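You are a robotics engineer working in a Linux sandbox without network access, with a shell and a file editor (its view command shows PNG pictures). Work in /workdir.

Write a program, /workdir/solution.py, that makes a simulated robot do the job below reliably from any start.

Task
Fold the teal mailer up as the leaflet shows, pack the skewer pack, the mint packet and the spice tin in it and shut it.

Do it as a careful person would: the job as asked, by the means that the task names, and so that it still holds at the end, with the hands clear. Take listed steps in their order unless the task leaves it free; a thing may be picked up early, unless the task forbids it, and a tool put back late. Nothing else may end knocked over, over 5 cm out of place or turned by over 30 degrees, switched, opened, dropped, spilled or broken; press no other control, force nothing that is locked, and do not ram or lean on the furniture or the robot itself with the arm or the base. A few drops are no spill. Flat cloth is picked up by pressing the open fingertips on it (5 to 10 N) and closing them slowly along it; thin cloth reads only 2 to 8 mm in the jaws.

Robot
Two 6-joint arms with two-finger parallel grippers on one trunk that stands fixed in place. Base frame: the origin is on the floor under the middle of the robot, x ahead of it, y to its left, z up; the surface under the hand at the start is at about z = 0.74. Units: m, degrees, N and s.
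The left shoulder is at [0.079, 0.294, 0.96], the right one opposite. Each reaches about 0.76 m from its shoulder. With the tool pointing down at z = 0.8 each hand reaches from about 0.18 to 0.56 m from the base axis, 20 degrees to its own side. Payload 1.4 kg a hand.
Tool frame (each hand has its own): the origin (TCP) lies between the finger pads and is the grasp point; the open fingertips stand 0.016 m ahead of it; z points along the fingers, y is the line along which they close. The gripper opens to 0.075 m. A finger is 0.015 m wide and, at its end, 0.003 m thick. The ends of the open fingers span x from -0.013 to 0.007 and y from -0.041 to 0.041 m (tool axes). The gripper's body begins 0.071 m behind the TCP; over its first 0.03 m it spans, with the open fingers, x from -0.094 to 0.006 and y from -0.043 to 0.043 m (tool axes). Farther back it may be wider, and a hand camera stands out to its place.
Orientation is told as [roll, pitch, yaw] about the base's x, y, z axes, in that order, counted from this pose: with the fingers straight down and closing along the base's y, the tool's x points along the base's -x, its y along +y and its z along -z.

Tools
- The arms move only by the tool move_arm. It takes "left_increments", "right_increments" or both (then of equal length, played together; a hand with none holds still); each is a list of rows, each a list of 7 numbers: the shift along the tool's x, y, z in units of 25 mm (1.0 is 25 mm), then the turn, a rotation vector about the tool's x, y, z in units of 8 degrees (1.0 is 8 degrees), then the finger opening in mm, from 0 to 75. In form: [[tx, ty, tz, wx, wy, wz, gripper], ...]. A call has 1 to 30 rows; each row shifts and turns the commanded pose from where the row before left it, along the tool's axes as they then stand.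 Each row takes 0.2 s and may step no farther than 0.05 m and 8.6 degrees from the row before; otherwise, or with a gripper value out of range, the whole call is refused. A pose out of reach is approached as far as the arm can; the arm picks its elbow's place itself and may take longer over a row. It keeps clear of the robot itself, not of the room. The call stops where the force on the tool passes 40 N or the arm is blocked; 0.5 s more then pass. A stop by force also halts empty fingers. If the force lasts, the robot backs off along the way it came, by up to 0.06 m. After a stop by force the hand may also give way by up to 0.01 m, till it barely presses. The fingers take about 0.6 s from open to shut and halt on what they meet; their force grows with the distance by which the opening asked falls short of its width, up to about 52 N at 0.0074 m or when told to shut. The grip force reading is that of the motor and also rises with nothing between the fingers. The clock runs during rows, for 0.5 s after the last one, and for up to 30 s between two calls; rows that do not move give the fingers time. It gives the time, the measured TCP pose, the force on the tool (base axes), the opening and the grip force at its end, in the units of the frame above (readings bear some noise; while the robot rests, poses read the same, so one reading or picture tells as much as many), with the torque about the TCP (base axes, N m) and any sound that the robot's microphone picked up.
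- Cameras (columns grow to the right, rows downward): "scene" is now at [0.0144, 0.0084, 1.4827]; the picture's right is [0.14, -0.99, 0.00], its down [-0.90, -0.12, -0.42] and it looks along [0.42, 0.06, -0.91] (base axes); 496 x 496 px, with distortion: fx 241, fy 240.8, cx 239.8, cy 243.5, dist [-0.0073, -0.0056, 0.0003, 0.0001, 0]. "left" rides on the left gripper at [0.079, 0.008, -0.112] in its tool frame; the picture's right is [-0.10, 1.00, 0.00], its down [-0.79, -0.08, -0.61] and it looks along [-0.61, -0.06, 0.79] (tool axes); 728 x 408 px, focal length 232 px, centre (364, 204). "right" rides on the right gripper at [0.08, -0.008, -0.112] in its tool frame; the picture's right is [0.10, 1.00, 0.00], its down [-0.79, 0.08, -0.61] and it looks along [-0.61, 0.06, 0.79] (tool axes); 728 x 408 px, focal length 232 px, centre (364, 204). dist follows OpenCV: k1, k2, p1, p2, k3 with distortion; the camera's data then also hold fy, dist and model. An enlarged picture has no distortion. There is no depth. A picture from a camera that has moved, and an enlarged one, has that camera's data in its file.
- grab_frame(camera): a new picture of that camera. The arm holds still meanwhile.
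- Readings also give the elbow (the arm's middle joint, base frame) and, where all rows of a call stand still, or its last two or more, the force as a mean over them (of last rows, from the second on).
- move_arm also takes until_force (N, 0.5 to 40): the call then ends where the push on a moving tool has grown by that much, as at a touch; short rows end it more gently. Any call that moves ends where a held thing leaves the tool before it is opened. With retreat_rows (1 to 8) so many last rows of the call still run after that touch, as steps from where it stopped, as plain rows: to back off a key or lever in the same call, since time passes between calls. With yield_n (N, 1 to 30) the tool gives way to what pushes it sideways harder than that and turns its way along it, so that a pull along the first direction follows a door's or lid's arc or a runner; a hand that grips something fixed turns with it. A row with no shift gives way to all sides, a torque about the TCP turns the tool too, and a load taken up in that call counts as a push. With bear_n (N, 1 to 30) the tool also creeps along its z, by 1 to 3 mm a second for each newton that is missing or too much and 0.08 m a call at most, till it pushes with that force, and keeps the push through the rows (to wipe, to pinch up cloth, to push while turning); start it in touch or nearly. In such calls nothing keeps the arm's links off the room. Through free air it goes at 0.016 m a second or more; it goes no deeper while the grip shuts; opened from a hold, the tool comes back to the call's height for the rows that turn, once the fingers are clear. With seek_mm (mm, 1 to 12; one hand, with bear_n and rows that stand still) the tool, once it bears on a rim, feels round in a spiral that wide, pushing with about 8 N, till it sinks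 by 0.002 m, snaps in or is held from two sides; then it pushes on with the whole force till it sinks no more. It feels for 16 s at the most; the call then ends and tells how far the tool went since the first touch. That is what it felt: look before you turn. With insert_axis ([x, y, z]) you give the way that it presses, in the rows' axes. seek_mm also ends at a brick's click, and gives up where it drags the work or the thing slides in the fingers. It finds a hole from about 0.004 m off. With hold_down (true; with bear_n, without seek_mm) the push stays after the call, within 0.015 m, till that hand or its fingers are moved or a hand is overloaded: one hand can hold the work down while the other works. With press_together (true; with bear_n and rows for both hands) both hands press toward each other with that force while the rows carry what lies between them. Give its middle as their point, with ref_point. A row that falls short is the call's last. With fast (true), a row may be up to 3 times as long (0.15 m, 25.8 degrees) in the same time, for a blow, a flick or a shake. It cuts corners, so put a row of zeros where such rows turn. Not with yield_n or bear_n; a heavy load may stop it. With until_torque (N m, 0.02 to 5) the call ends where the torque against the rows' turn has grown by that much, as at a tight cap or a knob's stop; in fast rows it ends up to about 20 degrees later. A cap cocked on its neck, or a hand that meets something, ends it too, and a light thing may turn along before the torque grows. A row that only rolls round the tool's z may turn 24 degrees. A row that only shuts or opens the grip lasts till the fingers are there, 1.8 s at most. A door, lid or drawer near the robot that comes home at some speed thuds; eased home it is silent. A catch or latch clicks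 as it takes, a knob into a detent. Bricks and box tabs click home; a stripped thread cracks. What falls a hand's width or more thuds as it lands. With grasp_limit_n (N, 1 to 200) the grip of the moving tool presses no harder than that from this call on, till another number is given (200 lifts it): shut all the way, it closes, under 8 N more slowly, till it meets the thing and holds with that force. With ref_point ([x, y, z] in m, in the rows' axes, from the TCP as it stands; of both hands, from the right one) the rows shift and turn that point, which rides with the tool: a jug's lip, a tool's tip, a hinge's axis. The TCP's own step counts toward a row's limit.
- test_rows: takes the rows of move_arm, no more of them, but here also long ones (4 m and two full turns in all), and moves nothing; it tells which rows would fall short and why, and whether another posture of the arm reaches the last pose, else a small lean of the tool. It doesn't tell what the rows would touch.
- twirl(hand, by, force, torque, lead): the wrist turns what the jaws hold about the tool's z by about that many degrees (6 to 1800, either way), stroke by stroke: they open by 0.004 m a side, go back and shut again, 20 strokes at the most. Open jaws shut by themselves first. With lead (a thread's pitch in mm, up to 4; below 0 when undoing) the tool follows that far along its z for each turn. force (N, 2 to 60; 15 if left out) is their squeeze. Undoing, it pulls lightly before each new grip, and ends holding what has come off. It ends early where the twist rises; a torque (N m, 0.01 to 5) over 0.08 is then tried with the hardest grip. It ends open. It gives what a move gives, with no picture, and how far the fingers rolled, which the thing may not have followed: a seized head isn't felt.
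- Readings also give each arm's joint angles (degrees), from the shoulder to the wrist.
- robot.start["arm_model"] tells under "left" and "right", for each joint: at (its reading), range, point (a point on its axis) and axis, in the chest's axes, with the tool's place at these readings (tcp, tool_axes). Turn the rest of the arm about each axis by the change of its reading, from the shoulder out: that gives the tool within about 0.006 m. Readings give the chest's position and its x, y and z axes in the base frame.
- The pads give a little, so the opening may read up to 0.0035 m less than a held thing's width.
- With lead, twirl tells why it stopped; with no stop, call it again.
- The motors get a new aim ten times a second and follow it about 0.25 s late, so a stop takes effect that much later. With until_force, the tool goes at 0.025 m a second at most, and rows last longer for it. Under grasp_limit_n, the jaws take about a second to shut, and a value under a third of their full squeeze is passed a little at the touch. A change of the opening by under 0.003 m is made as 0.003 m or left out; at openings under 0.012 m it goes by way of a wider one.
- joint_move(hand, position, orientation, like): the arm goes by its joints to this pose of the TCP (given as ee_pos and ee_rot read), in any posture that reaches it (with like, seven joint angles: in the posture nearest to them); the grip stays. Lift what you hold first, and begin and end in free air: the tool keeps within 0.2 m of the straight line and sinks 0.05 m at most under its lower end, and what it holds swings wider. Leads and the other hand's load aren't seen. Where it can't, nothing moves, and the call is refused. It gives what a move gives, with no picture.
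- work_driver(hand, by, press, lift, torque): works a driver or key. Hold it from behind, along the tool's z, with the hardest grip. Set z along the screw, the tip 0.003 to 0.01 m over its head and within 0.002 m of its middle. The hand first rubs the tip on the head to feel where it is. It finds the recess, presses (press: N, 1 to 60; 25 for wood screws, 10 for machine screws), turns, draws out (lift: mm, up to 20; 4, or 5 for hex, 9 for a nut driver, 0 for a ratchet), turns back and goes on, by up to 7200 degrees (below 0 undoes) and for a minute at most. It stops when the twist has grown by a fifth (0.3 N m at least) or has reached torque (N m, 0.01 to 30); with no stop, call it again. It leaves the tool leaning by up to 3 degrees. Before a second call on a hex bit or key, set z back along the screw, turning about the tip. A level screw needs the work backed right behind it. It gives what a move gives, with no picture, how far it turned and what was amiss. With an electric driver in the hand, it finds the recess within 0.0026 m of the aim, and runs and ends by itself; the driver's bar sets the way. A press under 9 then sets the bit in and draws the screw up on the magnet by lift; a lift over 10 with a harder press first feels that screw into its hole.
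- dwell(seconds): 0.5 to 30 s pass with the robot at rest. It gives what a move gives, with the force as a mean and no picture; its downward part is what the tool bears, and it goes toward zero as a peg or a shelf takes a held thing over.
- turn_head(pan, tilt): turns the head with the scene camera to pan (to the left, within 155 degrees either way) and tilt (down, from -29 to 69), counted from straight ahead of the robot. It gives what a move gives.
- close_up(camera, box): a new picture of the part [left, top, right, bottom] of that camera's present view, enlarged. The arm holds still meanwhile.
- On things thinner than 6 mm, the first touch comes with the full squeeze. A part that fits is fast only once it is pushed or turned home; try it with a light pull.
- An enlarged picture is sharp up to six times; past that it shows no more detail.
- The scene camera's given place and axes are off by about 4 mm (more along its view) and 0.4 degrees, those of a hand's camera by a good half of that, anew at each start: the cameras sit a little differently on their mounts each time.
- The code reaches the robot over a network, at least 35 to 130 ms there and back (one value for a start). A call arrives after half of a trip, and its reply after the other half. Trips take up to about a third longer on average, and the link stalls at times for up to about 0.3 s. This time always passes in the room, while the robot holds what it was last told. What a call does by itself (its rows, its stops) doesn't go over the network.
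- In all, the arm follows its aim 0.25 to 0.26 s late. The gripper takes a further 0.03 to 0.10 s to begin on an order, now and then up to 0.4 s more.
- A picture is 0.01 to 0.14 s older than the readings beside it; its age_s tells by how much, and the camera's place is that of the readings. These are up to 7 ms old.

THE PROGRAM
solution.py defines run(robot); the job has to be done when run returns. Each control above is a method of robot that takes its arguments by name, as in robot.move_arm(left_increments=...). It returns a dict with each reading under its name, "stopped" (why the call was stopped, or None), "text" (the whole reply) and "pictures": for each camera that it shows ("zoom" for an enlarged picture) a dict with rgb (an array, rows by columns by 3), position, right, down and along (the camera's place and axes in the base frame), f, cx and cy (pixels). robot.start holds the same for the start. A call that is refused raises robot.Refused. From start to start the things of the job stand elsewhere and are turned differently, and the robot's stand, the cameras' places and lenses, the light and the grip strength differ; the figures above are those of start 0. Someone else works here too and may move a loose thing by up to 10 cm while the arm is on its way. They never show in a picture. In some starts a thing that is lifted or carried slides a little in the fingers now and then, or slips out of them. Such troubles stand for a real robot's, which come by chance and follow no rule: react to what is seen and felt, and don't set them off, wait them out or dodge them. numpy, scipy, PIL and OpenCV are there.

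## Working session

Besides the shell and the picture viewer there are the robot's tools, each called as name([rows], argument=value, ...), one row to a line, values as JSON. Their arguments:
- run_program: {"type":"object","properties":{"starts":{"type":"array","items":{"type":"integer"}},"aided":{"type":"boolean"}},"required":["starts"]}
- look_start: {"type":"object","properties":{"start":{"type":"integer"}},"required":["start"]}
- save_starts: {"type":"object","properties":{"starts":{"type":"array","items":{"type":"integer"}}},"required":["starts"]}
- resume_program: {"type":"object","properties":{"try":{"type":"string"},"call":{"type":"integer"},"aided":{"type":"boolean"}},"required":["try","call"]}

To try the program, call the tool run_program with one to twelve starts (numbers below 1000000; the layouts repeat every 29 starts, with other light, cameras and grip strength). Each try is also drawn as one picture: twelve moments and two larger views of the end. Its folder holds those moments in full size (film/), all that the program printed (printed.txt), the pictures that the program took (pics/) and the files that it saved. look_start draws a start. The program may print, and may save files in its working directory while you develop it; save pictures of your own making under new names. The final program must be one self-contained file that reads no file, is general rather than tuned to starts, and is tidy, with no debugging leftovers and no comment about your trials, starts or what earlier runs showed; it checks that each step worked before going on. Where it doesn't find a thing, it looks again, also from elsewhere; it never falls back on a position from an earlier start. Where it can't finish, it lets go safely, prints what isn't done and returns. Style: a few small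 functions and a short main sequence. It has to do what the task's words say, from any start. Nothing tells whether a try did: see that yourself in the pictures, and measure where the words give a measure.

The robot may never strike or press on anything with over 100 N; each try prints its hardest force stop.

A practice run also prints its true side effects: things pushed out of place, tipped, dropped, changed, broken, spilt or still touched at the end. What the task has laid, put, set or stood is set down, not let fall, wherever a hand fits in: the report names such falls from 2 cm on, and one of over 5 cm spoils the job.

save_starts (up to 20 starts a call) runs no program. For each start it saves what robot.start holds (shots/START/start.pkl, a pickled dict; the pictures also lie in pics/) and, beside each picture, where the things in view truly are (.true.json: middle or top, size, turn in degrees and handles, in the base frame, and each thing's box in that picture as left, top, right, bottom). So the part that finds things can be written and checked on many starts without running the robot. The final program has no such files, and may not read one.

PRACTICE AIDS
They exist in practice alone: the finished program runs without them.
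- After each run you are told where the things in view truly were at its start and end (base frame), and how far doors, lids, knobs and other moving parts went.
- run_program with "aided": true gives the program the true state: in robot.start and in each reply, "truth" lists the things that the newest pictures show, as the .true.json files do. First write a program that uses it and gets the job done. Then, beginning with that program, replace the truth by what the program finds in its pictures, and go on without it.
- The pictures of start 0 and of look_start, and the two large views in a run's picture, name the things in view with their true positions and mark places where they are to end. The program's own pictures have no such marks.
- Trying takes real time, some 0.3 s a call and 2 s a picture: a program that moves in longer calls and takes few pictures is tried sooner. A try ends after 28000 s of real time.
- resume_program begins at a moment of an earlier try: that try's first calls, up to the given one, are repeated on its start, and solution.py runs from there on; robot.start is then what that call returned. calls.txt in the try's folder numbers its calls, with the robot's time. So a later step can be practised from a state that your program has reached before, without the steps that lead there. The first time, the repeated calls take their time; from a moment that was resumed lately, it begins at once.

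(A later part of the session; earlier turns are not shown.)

```bash
cd /workdir && ls . src dev && wc -l src/*.py && cat src/1_geometry.py src/2_arms.py
```

```text
.:
__pycache__
b.sh
c.sh
dev
dev_mech_backup
m.sh
mont.py
pics
runs
shots
solution.py
src
start0
v.sh

dev:
an1.py
an10.py
an11.py
an12.py
an2.py
an3.py
an4.py
an5.py
an6.py
an7.py
an8.py
an9.py
arm.py
box.py
c1.py
e1.py
e10.py
e11.py
e12.py
e13.py
e2.py
e3.py
e4.py
e5.py
e6.py
e7.py
e8.py
e9.py
fold.py
geo.py
geo2.py
hooks.py
kin.py
lab.py
leaf.py
leaflets.pkl
m1.py
mock.py
mock2.py
mockhooks.py
p1.py
p2.py
p3.py
p4.py
p5.py
p6.py
p7.py
p8.py
plan.py
t1.py
t2.py
t3.py
t4.py
t5.py
t6.py
t7.py
t8.py
t9.py
top.py
vis.py

src:
1_geometry.py
2_arms.py
3_mailer.py
4_vision.py
5_job.py
6_prepare.py
7_fold.py
8_pack.py
9_run.py
  129 src/1_geometry.py
  236 src/2_arms.py
  145 src/3_mailer.py
  204 src/4_vision.py
  117 src/5_job.py
  131 src/6_prepare.py
  247 src/7_fold.py
  104 src/8_pack.py
   51 src/9_run.py
 1364 total
"""Folds the teal mailer, packs the three goods in it and shuts it.

Lengths are in mm, forces in N, angles in degrees (joints and rotation vectors in radians). Poses are 4 x 4 matrices
in the base frame. The mailer's own axes, from the middle of its base: u toward the lid, v to the left, h up.
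"""
import re
from functools import partial
from itertools import product

import cv2
import numpy as np
from scipy.optimize import least_squares
from scipy.spatial import cKDTree
from scipy.spatial.transform import Rotation

TABLE = 740.0
UP = np.array([0.0, 0.0, 1.0])
NONE = np.zeros(3)
TIP = np.array([0.0, 0.0, 16.0])


class Trouble(Exception):
    """A move or a check has failed."""


def expect(condition, complaint):
    if not condition:
        raise Trouble(complaint)


# ---------------------------------------------------------------- geometry

def sin(degrees):
    return np.sin(np.radians(degrees))


def cos(degrees):
    return np.cos(np.radians(degrees))


def level(heading):
    return np.array([cos(heading), sin(heading), 0.0])


def bearing(vector):
    return np.degrees(np.arctan2(vector[1], vector[0]))


def wrapped(angle, period=360):
    return (angle + period / 2) % period - period / 2


def turning(vector):
    return cv2.Rodrigues(np.array(vector, float))[0]


def turn_of(axes):
    return Rotation.from_matrix(axes).as_rotvec()


def frame(origin, axes=np.eye(3)):
    pose = np.eye(4)
    pose[:3, :3], pose[:3, 3] = axes, origin
    return pose


def hinged(point, vector):
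    """The turn by a rotation vector about a point."""
    axes = turning(vector)
    return frame(point - axes @ point, axes)


def nudge(six):
    return frame(six[:3], turning(six[3:]))


def carry(pose, points):
    return np.asarray(points, float) @ pose[:3, :3].T + pose[:3, 3]


def seen_from(pose, points):
    return (np.asarray(points, float) - pose[:3, 3]) @ pose[:3, :3]


def shifted(pose, by):
    return frame(pose[:3, 3] + by, pose[:3, :3])


def drawn_back(pose, by):
    return shifted(pose, -by * pose[:3, 2])


def step_between(a, b):
    """Shift and rotation vector from pose a to pose b, in a's axes."""
    return seen_from(a, b[:3, 3]), turn_of(a[:3, :3].T @ b[:3, :3])


def line(a, b, step, turn, least=1):
    """Poses from a (left out) to b, at most step and turn apart."""
    shift, vector = step_between(a, b)
    count = int(np.ceil(max(least, np.linalg.norm(shift) / step, np.degrees(np.linalg.norm(vector)) / turn)))
    return [a @ nudge(np.r_[shift, vector] * i / count) for i in range(1, count + 1)]


def tool(point, along, camera, tip=TIP):
    """The pose with the tool's point `tip` at `point`, the fingers along `along`, the camera's side toward `camera`."""
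    z = np.array(along, float) / np.linalg.norm(along)
    x = np.array(camera, float) - z * (z @ camera)
    x /= np.linalg.norm(x)
    axes = np.array([x, np.cross(z, x), z]).T
    return frame(point - axes @ tip, axes)


def finger(offset):
    """The tip of one finger, in the tool's axes, when the hand is open twice the offset."""
    return TIP + [0, offset, 0]


def leaning(heading, tilt, roll):
    """Finger and camera directions of a hand tilted from straight down toward `heading`; at no roll the camera trails."""
    ahead = level(heading)
    trailing = -cos(tilt) * ahead - sin(tilt) * UP
    return sin(tilt) * ahead - cos(tilt) * UP, cos(roll) * trailing + sin(roll) * level(heading + 90)


def sided(side, heading, tilt, roll):
    """A lean given for the left hand (side 1), mirrored for the right one (side -1)."""
    return side * heading, tilt, side * roll


# ---------------------------------------------------------------- arms

JOINTS = [0, 1, 3, 4, 5, 6]
FRICTION = np.radians([[0.32, 1.0, 0.65, 1.2, 0.9, 0.9], [-0.52, -1.2, -1.15, -1.0, -1.1, -1.2]])  # lag, either way
STIFFNESS = np.array([80e3, 80e3, 80e3, 10e3, 10e3, 10e3])  # N mm a radian
MARGIN = np.radians([[3], [-3]])
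NEUTRAL = np.radians([0, 10, 90, 70, 90, 0])


class Arm:
    """One soft arm. It truly stands off its readings by `errors` (six joint angles and a shift). It is led by its
    joints: the order runs ahead of the aim by the joints' friction and by the give that makes the wanted push.

    A route is a list of (joints, opening, push)."""

    def __init__(self, rig, name):
        self.rig, self.name, self.side = rig, name, 1 if name == 'left' else -1
        model, chest = rig.reply['arm_model'][name], 1000 * np.array(rig.reply['chest position'])
        self.zero, self.limits = np.radians(model['at'])[JOINTS], np.radians(model['range'])[JOINTS].T
        self.pivots = 1000 * np.array(model['point'])[JOINTS] + chest
        self.axes = np.array([axis / np.linalg.norm(axis) for axis in np.array(model['axis'])[JOINTS]])
        self.tool = frame(1000 * np.array(model['tcp']) + chest, turning(turn_of(np.array(model['tool_axes']).T)))
        self.errors, self.mount, self.friction, self.width = np.zeros(9), None, FRICTION.copy(), self.opening
        self.reset(rig.reply)

    def reset(self, reply):
        axes = Rotation.from_euler('xyz', reply[self.name + '_ee_rot'], degrees=True).as_matrix() * [-1, 1, -1]
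        self.order = frame(1000 * np.array(reply[self.name + '_ee_pos']), axes)
        self.aim, self.sent, self.push = self.joints, self.joints, NONE
        self.drift, self.extra = np.zeros(6), np.zeros(6)

    @property
    def joints(self):
        return np.radians(self.rig.reply[self.name + '_joint angles'])[JOINTS]

    @property
    def opening(self):
        return 1000 * self.rig.reply[self.name + '_width']

    @property
    def pose(self):
        return self.truly(self.joints, self.errors)

    @property
    def goal(self):
        return self.truly(self.aim, self.errors)

    def truly(self, joints, errors):
        return shifted(self.forward(joints + errors[:6])[0], errors[6:])

    def forward(self, joints, point=NONE):
        """The tool's pose, and the Jacobian of one of its points."""
        link, axes, pivots = np.eye(4), [], []
        for axis, pivot, angle in zip(self.axes, self.pivots, joints - self.zero):
            axes.append(link[:3, :3] @ axis)
            pivots.append(carry(link, pivot))
            link = link @ hinged(pivot, axis * angle)
        pose = link @ self.tool
        return pose, np.hstack([np.cross(axes, carry(pose, point) - pivots), axes]).T

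    def solve(self, pose, joints, slack=25):
        """Joints that put the fingertips where `pose` has them, with the hand turned at most `slack` off it."""
        low, high = self.limits + MARGIN
        joints, weight = np.clip(joints, low, high), np.array([1, 1, 1, 10, 10, 10])
        for _ in range(60):
            now, jacobian = self.forward(joints + self.errors[:6], TIP)
            miss = np.r_[carry(pose, TIP) - carry(now, TIP) - self.errors[6:], turn_of(pose[:3, :3] @ now[:3, :3].T)]
            jacobian *= weight[:, None]
            for _ in range(2):
                step = np.linalg.solve(jacobian.T @ jacobian + 0.1 * np.eye(6), jacobian.T @ (miss * weight))
                jacobian[:, ((joints <= low) & (step < 0)) | ((joints >= high) & (step > 0))] = 0
            if np.abs(step).max() < 1e-4:
                break
            joints = np.clip(joints + step * min(1, 0.2 / np.abs(step).max()), low, high)
        expect(np.linalg.norm(miss[:3]) < 1 and np.linalg.norm(miss[3:]) < np.radians(slack), 'a pose is out of reach')
        return joints

    def rows(self, joints, width, push):
        """Take up a new aim; gives the pose to order for it."""
        self.drift = np.clip(self.drift + (joints - self.aim) / np.radians(0.05), -1, 1)
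        self.aim, self.width, self.push = joints, width, push
        lead = np.where(self.drift > 0, self.friction[0], -self.friction[1]) * self.drift
        give = self.forward(joints)[1][:3].T @ push / STIFFNESS
        self.sent = np.clip(joints + lead + give + self.extra, *(self.limits + MARGIN / 4))
        return self.forward(self.sent)[0]

    def route(self, *poses, width=None, push=NONE, step=40, turn=8):
        last, joints, route = self.goal, self.aim, []
        self.extra = np.zeros(6)
        for pose in poses:
            for between in line(last, pose, step, turn):
                joints = self.solve(between, joints)
                route.append((joints, self.width if width is None else width, push))
            last = pose
        return route

    def swing(self, joints):
        """A route by the joints, for long ways through free air."""
        self.extra = np.zeros(6)
        count = int(np.abs(joints - self.aim).max() / 0.12) + 2
        return [(between, self.width, NONE) for between in np.linspace(self.aim, joints, count)[1:]]

    def stay(self, push=None, width=None, rows=1):
        """A route that only changes the push or the opening."""
        return [(self.aim, self.width if width is None else width, self.push if push is None else push)] * rows

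    def play(self, route):
        self.rig.play({self: route})

    def go(self, *poses, **how):
        self.play(self.route(*poses, **how))

    def reach(self, *poses, step=25, **how):
        """Go, and work off what friction leaves of the way."""
        before = self.joints
        self.go(*poses, step=step, turn=6, **how)
        for _ in range(4):
            short, moved, before = self.aim - self.joints, self.joints - before, self.joints
            for j in np.flatnonzero((np.abs(self.drift) == 1) & (np.maximum(moved * self.drift, short * self.drift) > 0.002)):
                way = int(self.drift[j] < 0)
                self.friction[way, j] = FRICTION[way, j] + np.clip(self.sent[j] - before[j] - FRICTION[way, j], -0.025, 0.025)
            shift, vector = step_between(self.pose, self.goal)
            if np.linalg.norm(shift) < 1.2 and np.linalg.norm(vector) < 0.014:
                break
            self.drift = np.where(np.abs(short) > 0.0015, np.sign(short), self.drift)
            self.play(self.stay())

    def lean_in(self, gain):
        self.extra = np.clip(self.extra + gain * (self.aim - self.joints), -0.1, 0.1)

    def insist(self, times=3, gain=0.9, rows=1):
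        """Lean harder where a load keeps the hand from its aim."""
        for _ in range(times):
            self.lean_in(gain)
            self.play(self.stay(rows=rows))

    def press(self, pose, force, gap=14):
        """Come down gently on a pose, and bear on it."""
        self.reach(shifted(pose, gap * UP), step=20)
        self.play(self.route(pose, step=4) + [(self.solve(pose, self.aim), self.width, -n * UP) for n in (1, 2, 3, force)])

    def ease(self):
        self.extra = np.zeros(6)
        self.play(self.stay(self.push / 2) + self.stay(NONE))

    def lift(self, height=100):
        self.ease()
        self.go(shifted(self.goal, height * UP))

    def pinch(self, what, push=NONE):
        self.play(self.stay(push, 0, rows=4))
        expect(1 < self.opening < 6, f'the fingers missed the {what}')

    def grip(self, width, limit=200):
        self.width = width
        self.rig.move('move_arm', grasp_limit_n=limit, **{self.name + '_increments': [[0] * 6 + [width]] * 3})

    def let_go(self, back=60, width=40):
        self.ease()
        self.play(self.stay(width=width, rows=2))
        self.go(drawn_back(self.goal, back), step=20)

    def follow(self, keys, aim, steps, burst=30, gain=0):
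        """Move through key rows of numbers; aim(*row) gives (pose, opening, push) for any row between them."""
        route, joints, keys = [], self.aim, np.array(keys, float)
        for a, b in zip(keys, keys[1:]):
            for row in np.linspace(a, b, int((np.abs(b - a) / steps).max()) + 2)[1:]:
                pose, width, push = aim(*row)
                joints = self.solve(pose, joints)
                route.append((joints, width, push))
        self.extra = np.zeros(6)
        for i in range(0, len(route), burst):
            self.play(route[i:i + burst])
            self.lean_in(gain)


class Rig:
    """Both arms, and the robot's latest reply."""

    def __init__(self, robot):
        self.robot, self.reply, self.heard = robot, robot.start, ''
        self.left, self.right = self.arms = Arm(self, 'left'), Arm(self, 'right')

    def hands(self, side):
        """The hand of that side, and the other one."""
        return self.arms[::side]

    def call(self, control, **arguments):
        try:
            return getattr(self.robot, control)(**arguments)
        except self.robot.Refused as refusal:
            raise Trouble(f'{control} was refused: {refusal}') from refusal

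    def move(self, control, **arguments):
        self.reply = self.call(control, **arguments)
        self.heard += ''.join(str(value) for key, value in self.reply.items() if 'sound' in key)
        return self.reply

    def wait(self, seconds):
        self.move('dwell', seconds=seconds)

    def play(self, routes):
        """Play routes of one or both arms together."""
        rows, source = {arm: [] for arm in routes}, []
        for i in range(max(map(len, routes.values()))):
            orders = {arm: arm.rows(*route[min(i, len(route) - 1)]) for arm, route in routes.items()}
            count = max(len(line(arm.order, order, 48, 8.4)) for arm, order in orders.items())
            source += [i] * count
            for arm, order in orders.items():
                for pose in line(arm.order, order, 48, 8.4, count):
                    shift, vector = step_between(arm.order, pose)
                    rows[arm].append([*(shift / 25).tolist(), *(np.degrees(vector) / 8).tolist(), float(arm.width)])
                    arm.order = pose
        for first in range(0, len(source), 30):
            reply = self.move('move_arm', **{arm.name + '_increments': rows[arm][first:first + 30] for arm in rows})
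            stop = reply['stopped'] or ', '.join(key for key in reply if 'reach' in key)
            if stop:
                again = {arm: arm.stay() for arm in self.arms}
                self.relax()
                expect('left the tool' in stop, f'the arm stopped: {stop}')
                done = source[min(first + int(re.search(r'row (\d+)', stop)[1]), len(source)) - 1]
                self.play({**again, **{arm: route[done:] or route[-1:] for arm, route in routes.items()}})
                return

    def relax(self):
        """Order both arms to where they are."""
        for arm in self.arms:
            reply = self.reply
            try:
                self.move('joint_move', hand=arm.name, position=reply[arm.name + '_ee_pos'],
                          orientation=reply[arm.name + '_ee_rot'], like=reply[arm.name + '_joint angles'])
            except Trouble as trouble:
                print(trouble)
            arm.reset(reply)
```

```bash
cd /workdir && cat src/3_mailer.py src/4_vision.py
```

```text
# ---------------------------------------------------------------- the mailer

CARD = 3.0


class Panel:
    """A stiff part of the blank: its corners (u, v) when flat, and the crease on which it hangs from its parent."""

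    def __init__(self, parent, crease, corners):
        self.parent, self.corners = parent, np.array(corners, float)
        self.pivot = np.array([*crease, CARD / 2])
        self.axis = np.cross([*np.sign(self.corners.mean(0) - crease) * (self.pivot[:2] != 0), 0], UP)
        self.rim, self.outward = outline(self.corners)
        normals = np.unique(self.outward.round(6), axis=0)
        self.sides = np.c_[normals, -(self.corners @ normals.T).max(0)]

    def covers(self, points):
        return (points[:, :2] @ self.sides[:, :2].T + self.sides[:, 2]).max(1) <= 0


def outline(corners, spacing=3.0):
    """Points along a convex polygon, and their outward normals."""
    points, normals = [], []
    for a, b in zip(corners, np.roll(corners, -1, 0)):
        length = np.linalg.norm(b - a)
        count = int(length / spacing) + 1
        normal = np.array([b[1] - a[1], a[0] - b[0]]) / length
        points += list(a + np.outer(np.arange(count) + 0.5, b - a) / count)
        normals += [normal * np.sign(normal @ (a - corners.mean(0)))] * count
    return np.array(points), np.array(normals)


def lay_out_blank():
    def mirrored(half):
        return half + [(u, -v) for u, v in half[::-1]]

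    panels = {
        'base': Panel('table', (61.5, 0), mirrored([(-61.5, 103), (61.5, 103)])),
        'front': Panel('base', (-61.5, 0), mirrored([(-131.5, 100), (-61.5, 100)])),
        'back': Panel('base', (61.5, 0), mirrored([(61.5, 100), (131.5, 100)])),
        'lid': Panel('back', (131.5, 0), mirrored([(131.5, 91.5), (252, 91.5)])),
        'tuck': Panel('lid', (252, 0), mirrored([(252, 87.5), (300, 87.5), (310, 83), (316, 76), (318, 67)]))}
    wing = [(135, 91.5), (138, 103), (142, 112), (149, 122), (160, 135), (175, 146.5), (187, 153.5), (224, 153.5), (247, 91.5)]
    for side in (1, -1):
        for name, parent, corners in (
                ('front ear', 'front', [(-64, 100), (-129.5, 100), (-128, 132), (-113, 157), (-64, 157)]),
                ('back ear', 'back', [(64, 100), (129.5, 100), (128, 132), (113, 157), (64, 157)]),
                ('wing', 'lid', wing),
                ('outer', 'base', [(-63, 103), (-63, 174), (63, 174), (63, 103)]),
                ('top', ('outer', side), [(-59, 174), (-59, 181), (59, 181), (59, 174)]),
                ('inner', ('top', side), [(-58.5, 181), (-56, 249), (56, 249), (58.5, 181)])):
            panels[name, side] = Panel(parent, (0, side * corners[0][1]), [(u, side * v) for u, v in corners])
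    return panels


PANELS = lay_out_blank()
for panel in PANELS.values():
    panel.creased = np.any([other.covers(panel.rim + panel.outward) for other in PANELS.values()], 0)


def both(name, value):
    return {(name, 1): value, (name, -1): value}


class Mailer:
    """Where the mailer stands (x, y, heading of u) and how far each panel is folded."""

    def __init__(self, place, angles=None):
        self.place, self.angles = np.array(place, float), angles or dict.fromkeys(PANELS, 0.0)
        self.frames = {'table': frame([*place[:2], TABLE], turning(np.radians(place[2]) * UP))}

    def bent(self, angles):
        return Mailer(self.place, {**self.angles, **angles})

    def moved(self, place):
        return Mailer(place, self.angles)

    def frame(self, name):
        if name not in self.frames:
            panel = PANELS[name]
            self.frames[name] = self.frame(panel.parent) @ hinged(panel.pivot, np.radians(self.angles[name]) * panel.axis)
        return self.frames[name]

    def point(self, point, name='table'):
        """A point of the flat blank, as the named panel carries it."""
        return carry(self.frame(name), point)

    def way(self, direction, name='table'):
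        return self.frame(name)[:3, :3] @ np.array(direction, float)

    def local(self, point):
        return seen_from(self.frames['table'], point)

    def tool(self, point, along, camera, tip=TIP, name='table'):
        return self.frame(name) @ tool(np.array(point, float), along, camera, tip)

    def hand(self, point, lean, tip=TIP):
        return self.tool(point, *leaning(*lean), tip)

    def pinching(self, name, point, heading, side=-1):
        """The pose with the fingertips on both faces of a panel; `heading` is the fingers' way in the flat blank."""
        return self.tool((*point, CARD / 2), level(heading), level(heading + 90 * side), name=name)

    def behind(self, name, point, lean, gap):
        """The pose with the shut fingertips `gap` off a point of a panel's outer face."""
        axes = self.hand(NONE, lean)[:3, :3]
        thickness = np.abs(self.way(UP, name) @ axes) @ [6, 3, 0]
        return tool(self.point((*point, -gap - thickness), name), axes[:, 2], axes[:, 0])

    def astride(self, side, point, tilt, lean, tip=TIP):
        """The pose with the jaws across a side wall; the fingers `tilt` toward the base and `lean` toward the lid."""
        inward, ahead = np.array([0, -side * sin(tilt), -cos(tilt)]), level(0)
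        return self.tool(point, cos(lean) * inward + sin(lean) * ahead, sin(lean) * inward - cos(lean) * ahead, tip)

    def corners(self, name):
        flat = PANELS[name].corners
        return self.point(np.c_[flat, np.full(len(flat), CARD / 2)], name)

    def first_hit(self, eye, points):
        """How far along the way from the eye to each point the first panel lies (1 at the point)."""
        first = np.full(len(points), np.inf)
        for name, panel in PANELS.items():
            start, ends = seen_from(self.frame(name), eye), seen_from(self.frame(name), points)
            share = (start[2] - CARD / 2) / (start[2] - ends[:, 2] + 1e-9)
            hit = panel.covers(start + share[:, None] * (ends - start)) & (share > 0)
            first[hit] = np.minimum(first, share)[hit]
        return first

    def rims(self, eye, inset=0.0, along=0.0):
        """Points along the panels' rims, on the faces that look toward the eye."""
        points = []
        for name, panel in PANELS.items():
            face = CARD * (seen_from(self.frame(name), eye)[2] > CARD / 2)
            rim = panel.rim + panel.outward @ [[-inset, along], [-along, -inset]]
            points.append(self.point(np.c_[rim, np.full(len(rim), face)], name))
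        return np.vstack(points)

    def rims_in_sight(self, eye):
        """Which rim points show: cut edges that nothing hides, and creases against the table."""
        creased = np.concatenate([panel.creased for panel in PANELS.values()])
        shown = self.first_hit(eye, self.rims(eye, 1.0)) > 0.996
        shown[creased & shown] = np.isinf(self.first_hit(eye, self.rims(eye, -4.0)[creased & shown]))
        return shown


# ---------------------------------------------------------------- pictures

CELL = 4.0
CHART = np.stack(np.meshgrid(np.arange(100, 900, CELL), np.arange(-760, 760, CELL), TABLE, indexing='ij'), -1)[:, :, 0]


def cells(points):
    """(column, row) of points on the chart of the table."""
    return ((np.asarray(points)[..., :2] - CHART[0, 0, :2]) / CELL)[..., ::-1]


def stencil(polygons):
    chart = np.zeros(CHART.shape[:2], np.uint8)
    for polygon in polygons:
        cv2.fillPoly(chart, [np.int32(8 * cells(polygon))], 1, shift=3)
    return chart


def sample(image, pixels):
    pixels = np.float32(pixels).reshape(-1, np.shape(pixels)[-2], 2)
    return cv2.remap(np.float32(image), pixels[..., 0], pixels[..., 1], cv2.INTER_LINEAR).squeeze()


class View:
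    """A picture, its camera, and the edges in it where teal meets wood or the brown cut edge of the card."""

    def __init__(self, picture):
        axes = np.array([picture['right'], picture['down'], picture['along']]).T
        self.camera = frame(1000 * np.array(picture['position']), turning(turn_of(axes)))
        self.focal, self.centre = picture['f'], np.array([picture['cx'], picture['cy']]) - 0.5
        self.size = picture['rgb'].shape[1::-1]
        red, green, blue = np.moveaxis(np.log(cv2.GaussianBlur(np.float32(picture['rgb']), (0, 0), 0.7) + 8), -1, 0)
        self.redness, self.yellowness, self.tealness = red - green, green - blue, blue - red
        self.teal = (self.tealness > 0.22) & (self.redness < -0.15)
        self.wood = (self.yellowness > 0.22) & (self.redness > 0.08)
        self.edges, self.normals = self.find_edges(np.float32(picture['rgb']) @ [1, 0, -1])

    def find_edges(self, warmth):
        rows, columns = np.nonzero(self.teal > cv2.erode(np.uint8(self.teal), cv2.getStructuringElement(cv2.MORPH_CROSS, (3, 3))))
        rows, columns = np.r_[0, 0, rows], np.r_[0, 0, columns]
        slope = np.stack(np.gradient(cv2.GaussianBlur(self.tealness, (0, 0), 1.2))[::-1], -1)[rows, columns]
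        edges, normals = np.c_[columns, rows], -slope / (np.linalg.norm(slope, axis=1, keepdims=True) + 1e-6)
        warm = np.min([sample(self.tealness, edges + out * normals) for out in (1.8, 3.3)], 0) < -0.3
        outs = np.arange(-1.25, 4, 0.5)
        rise = np.diff([sample(warmth, edges + out * normals) for out in outs], axis=0).clip(0.01) ** 2
        edges = edges + normals * ((outs[1:] - 0.25) @ rise / rise.sum(0))[:, None]
        return edges[warm], normals[warm]

    def pixels(self, points):
        seen = seen_from(self.camera, points)
        return self.centre + self.focal * seen[..., :2] / np.maximum(seen[..., 2:], 1)

    def ground(self, points, height=0.0):
        """Where the sight lines through points meet the level `height` over the table."""
        eye = self.camera[:3, 3]
        return eye + (points - eye) * (TABLE + height - eye[2]) / (points[..., 2:] - eye[2])

    def spots(self, pixels, height=0.0):
        return self.ground(carry(self.camera, np.c_[pixels - self.centre, np.full(len(pixels), self.focal)]), height)

    def chart(self, image):
        return sample(image, self.pixels(CHART))


def match(view, box, gate):
    """Pair the picture's edge points with rim points of the mailer that lie within `gate` pixels and run alike.

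    Gives the rim points' numbers, the edge points, the rims' normals and each pair's weight."""
    eye = view.camera[:3, 3]
    shown = np.flatnonzero(box.rims_in_sight(eye))
    rim, inside = view.pixels(box.rims(eye)[shown]), view.pixels(box.rims(eye, 1.0)[shown])
    normals = (view.pixels(box.rims(eye, 0, 1.0)[shown]) - rim)[:, ::-1] * [1, -1]
    normals *= np.sign((normals * (rim - inside)).sum(1, keepdims=True)) / (np.linalg.norm(normals, axis=1, keepdims=True) + 1e-9)
    reach = gate + 3
    far, nearest = cKDTree(np.c_[rim, reach * normals]).query(np.c_[view.edges, reach * view.normals], distance_upper_bound=reach)
    nearest, edges = nearest[np.isfinite(far)], view.edges[np.isfinite(far)]
    miss = ((rim[nearest] - edges) * normals[nearest]).sum(1)
    return shown[nearest], edges, normals[nearest], 1 / (1 + (2.5 * miss / gate) ** 2)


def explained(view, box, gate=3):
    return match(view, box, gate)[3].sum()


def align(view, state, guess, spread, gates):
    """Fit numbers to the picture's edges. state(numbers) places the view's camera and gives the mailer.

    Gives the numbers and their covariance."""
    numbers, spread = np.array(guess, float), np.array(spread, float)
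    for gate in gates:
        rims, edges, normals, weight = match(view, state(numbers), gate)

        def misses(trial):
            points = state(trial).rims(view.camera[:3, 3])[rims]
            return ((view.pixels(points) - edges) * normals).sum(1)

        now, weight = misses(numbers), weight / gate ** 2
        slopes = np.array([misses(numbers + change) - now for change in np.diag(spread / 1000)]) * 1000
        covariance = np.linalg.inv(slopes * weight @ slopes.T + np.eye(len(spread)))
        numbers -= spread * (covariance @ (slopes * weight @ now + (numbers - guess) / spread))
    state(numbers)
    return numbers, covariance * np.outer(spread, spread)


def rough_place(view, box, turns):
    """The place at which the mailer's outline covers most teal and least wood."""
    score, found = np.pad(view.chart(1.0 * view.teal - view.wood), 80), []
    for turn in turns:
        trial = box.moved(box.place + [0, 0, turn])
        shape = np.float32(stencil([view.ground(trial.corners(name)) for name in PANELS]))
        _, best, _, (column, row) = cv2.minMaxLoc(cv2.matchTemplate(score, shape, cv2.TM_CCORR))
        found.append((best, *(trial.place + [CELL * (row - 80), CELL * (column - 80), 0])))
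    return box.moved(max(found)[1:])


def fit_mailer(view, box, loose):
    """Fit the mailer's place, and the angles of the `loose` panels, each within about the degrees given."""
    def state(numbers):
        return box.moved(numbers[:3]).bent(dict(zip(loose, numbers[3:])))

    numbers, spread = np.r_[box.place, [box.angles[name] for name in loose]], np.r_[20, 20, 8, list(loose.values())]
    numbers = align(view, state, numbers, np.r_[spread[:3], np.minimum(spread[3:], 1)], (12, 8, 5))[0]
    for i in np.flatnonzero(spread[3:] > 3) + 3:
        changes = np.arange(0, 2 * spread[i], 3)
        trials = [(explained(view, state(numbers + change * np.eye(len(numbers))[i])) - 4 * (change / spread[i]) ** 2, change)
                  for change in np.r_[changes, -changes[1:]]]
        numbers[i] += max(trials)[1]
    return state(align(view, state, numbers, np.minimum(spread, 4), (5, 3, 2, 2))[0])


def find_mailer(view, box, loose, turns=range(-30, 31, 6)):
    """The mailer as the view shows it, be it where it was or elsewhere."""
    found, other = fit_mailer(view, box, loose), rough_place(view, box, turns)
    if (np.abs(other.place - found.place) > [12, 12, 6]).any():
        other = fit_mailer(view, other, loose)
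        found = other if explained(view, other) > 1.1 * explained(view, found) else found
    return found.moved([*found.place[:2], wrapped(found.place[2])])


def sight_camera(view, box, guess, spread=(20, 20, 20, 0.1, 0.1, 0.1), gates=(60, 45, 30, 20, 12, 8, 5, 3, 2, 2)):
    """The pose from which a camera truly sees the mailer, and its covariance (in the camera's axes)."""
    def state(six):
        view.camera = guess @ nudge(six)
        return box

    covariance = align(view, state, np.zeros(6), spread, gates)[1]
    return view.camera, covariance


def calibrate(arm, box, shots):
    """Find an arm's errors, and its camera's place on the hand, from (joints, view) shots of the flat blank."""
    mount = np.linalg.inv(arm.forward(shots[0][0])[0]) @ shots[0][1].camera
    spread, unsteady = np.repeat([0.06, 0.06, 15, 2.5, 0.005], 3), np.diag(np.repeat([1.2, 0.004], 3) ** 2)

    def cameras(numbers):
        return [arm.truly(joints, numbers[:9]) @ mount @ nudge(numbers[9:]) for joints, _ in shots]

    def misses(numbers):
        return np.concatenate([np.linalg.solve(np.linalg.cholesky(covariance + unsteady), np.concatenate(step_between(seen, camera)))
                               for (seen, covariance), camera in zip(sights, cameras(numbers))] + [numbers / spread])

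    numbers = np.r_[arm.errors, np.zeros(6)]
    for _ in range(2):
        sights = [sight_camera(view, box, camera) for (_, view), camera in zip(shots, cameras(numbers))]
        fit = least_squares(misses, numbers, x_scale=spread, loss='cauchy', f_scale=2.5, max_nfev=25)
        numbers = fit.x
    expect(np.median(np.abs(fit.fun)) < 1.2, f'the {arm.name} camera gives no steady sight of the blank')
    arm.errors, arm.mount = numbers[:9], mount @ nudge(numbers[9:])


def table_top(view, box):
    """The free part of the table, on the chart, and the x of its near edge."""
    coloured = np.uint8(view.chart((view.yellowness > 0.22) | (view.redness > 0.3) | view.teal) > 0.5)
    solid = cv2.morphologyEx(cv2.morphologyEx(coloured, cv2.MORPH_CLOSE, np.ones((3, 3))), cv2.MORPH_OPEN, np.ones((15, 15)))
    patches = cv2.connectedComponents(solid)[1]
    top = patches == np.median(patches[stencil([box.corners('back')]) > 0])
    edge = np.median(CHART[top.argmax(0)[top.any(0)], 0, 0]) + 8
    return top & (CHART[..., 0] > edge), edge


GOODS = {'skewer pack': (158, 36, 16), 'mint packet': (95, 52, 16), 'spice tin': (85, 55, 17)}  # in the order of packing


def colour_of(view, name):
    return {'skewer pack': (view.yellowness > 0.6) & (view.redness > 0.1) & (view.redness < 0.43),
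            'mint packet': (view.yellowness > 0.24) & (view.redness < 0.03),
            'spice tin': view.redness > 0.43}[name]


def outline_of(name, place, margin=0):
    half = np.array(GOODS[name][:2]) / 2 + margin
    return carry(frame([*place[:2], 0], turning(np.radians(place[2]) * UP)), [(*half * way, 0) for way in ((1, 1), (-1, 1), (-1, -1), (1, -1))])


def find_good(view, name, height=0):
    """Places (x, y, heading) of patches that have the colour and size of one of the goods, lying `height` over the table."""
    length, width, thickness = GOODS[name]
    mask = cv2.morphologyEx(np.uint8(colour_of(view, name)), cv2.MORPH_OPEN, np.ones((3, 3)))
    mask = cv2.morphologyEx(mask, cv2.MORPH_CLOSE, np.ones((7, 7)))
    for contour in cv2.findContours(mask, cv2.RETR_EXTERNAL, cv2.CHAIN_APPROX_NONE)[0]:
        centre, sides, heading = cv2.minAreaRect(np.float32(view.spots(contour[:, 0], height + thickness / 2)[:, :2]))
        if abs(max(sides) - length - 4) < 15 and abs(min(sides) - width - 4) < 15:
            yield np.array([*centre, heading + 90 * (sides[1] > sides[0])])
```

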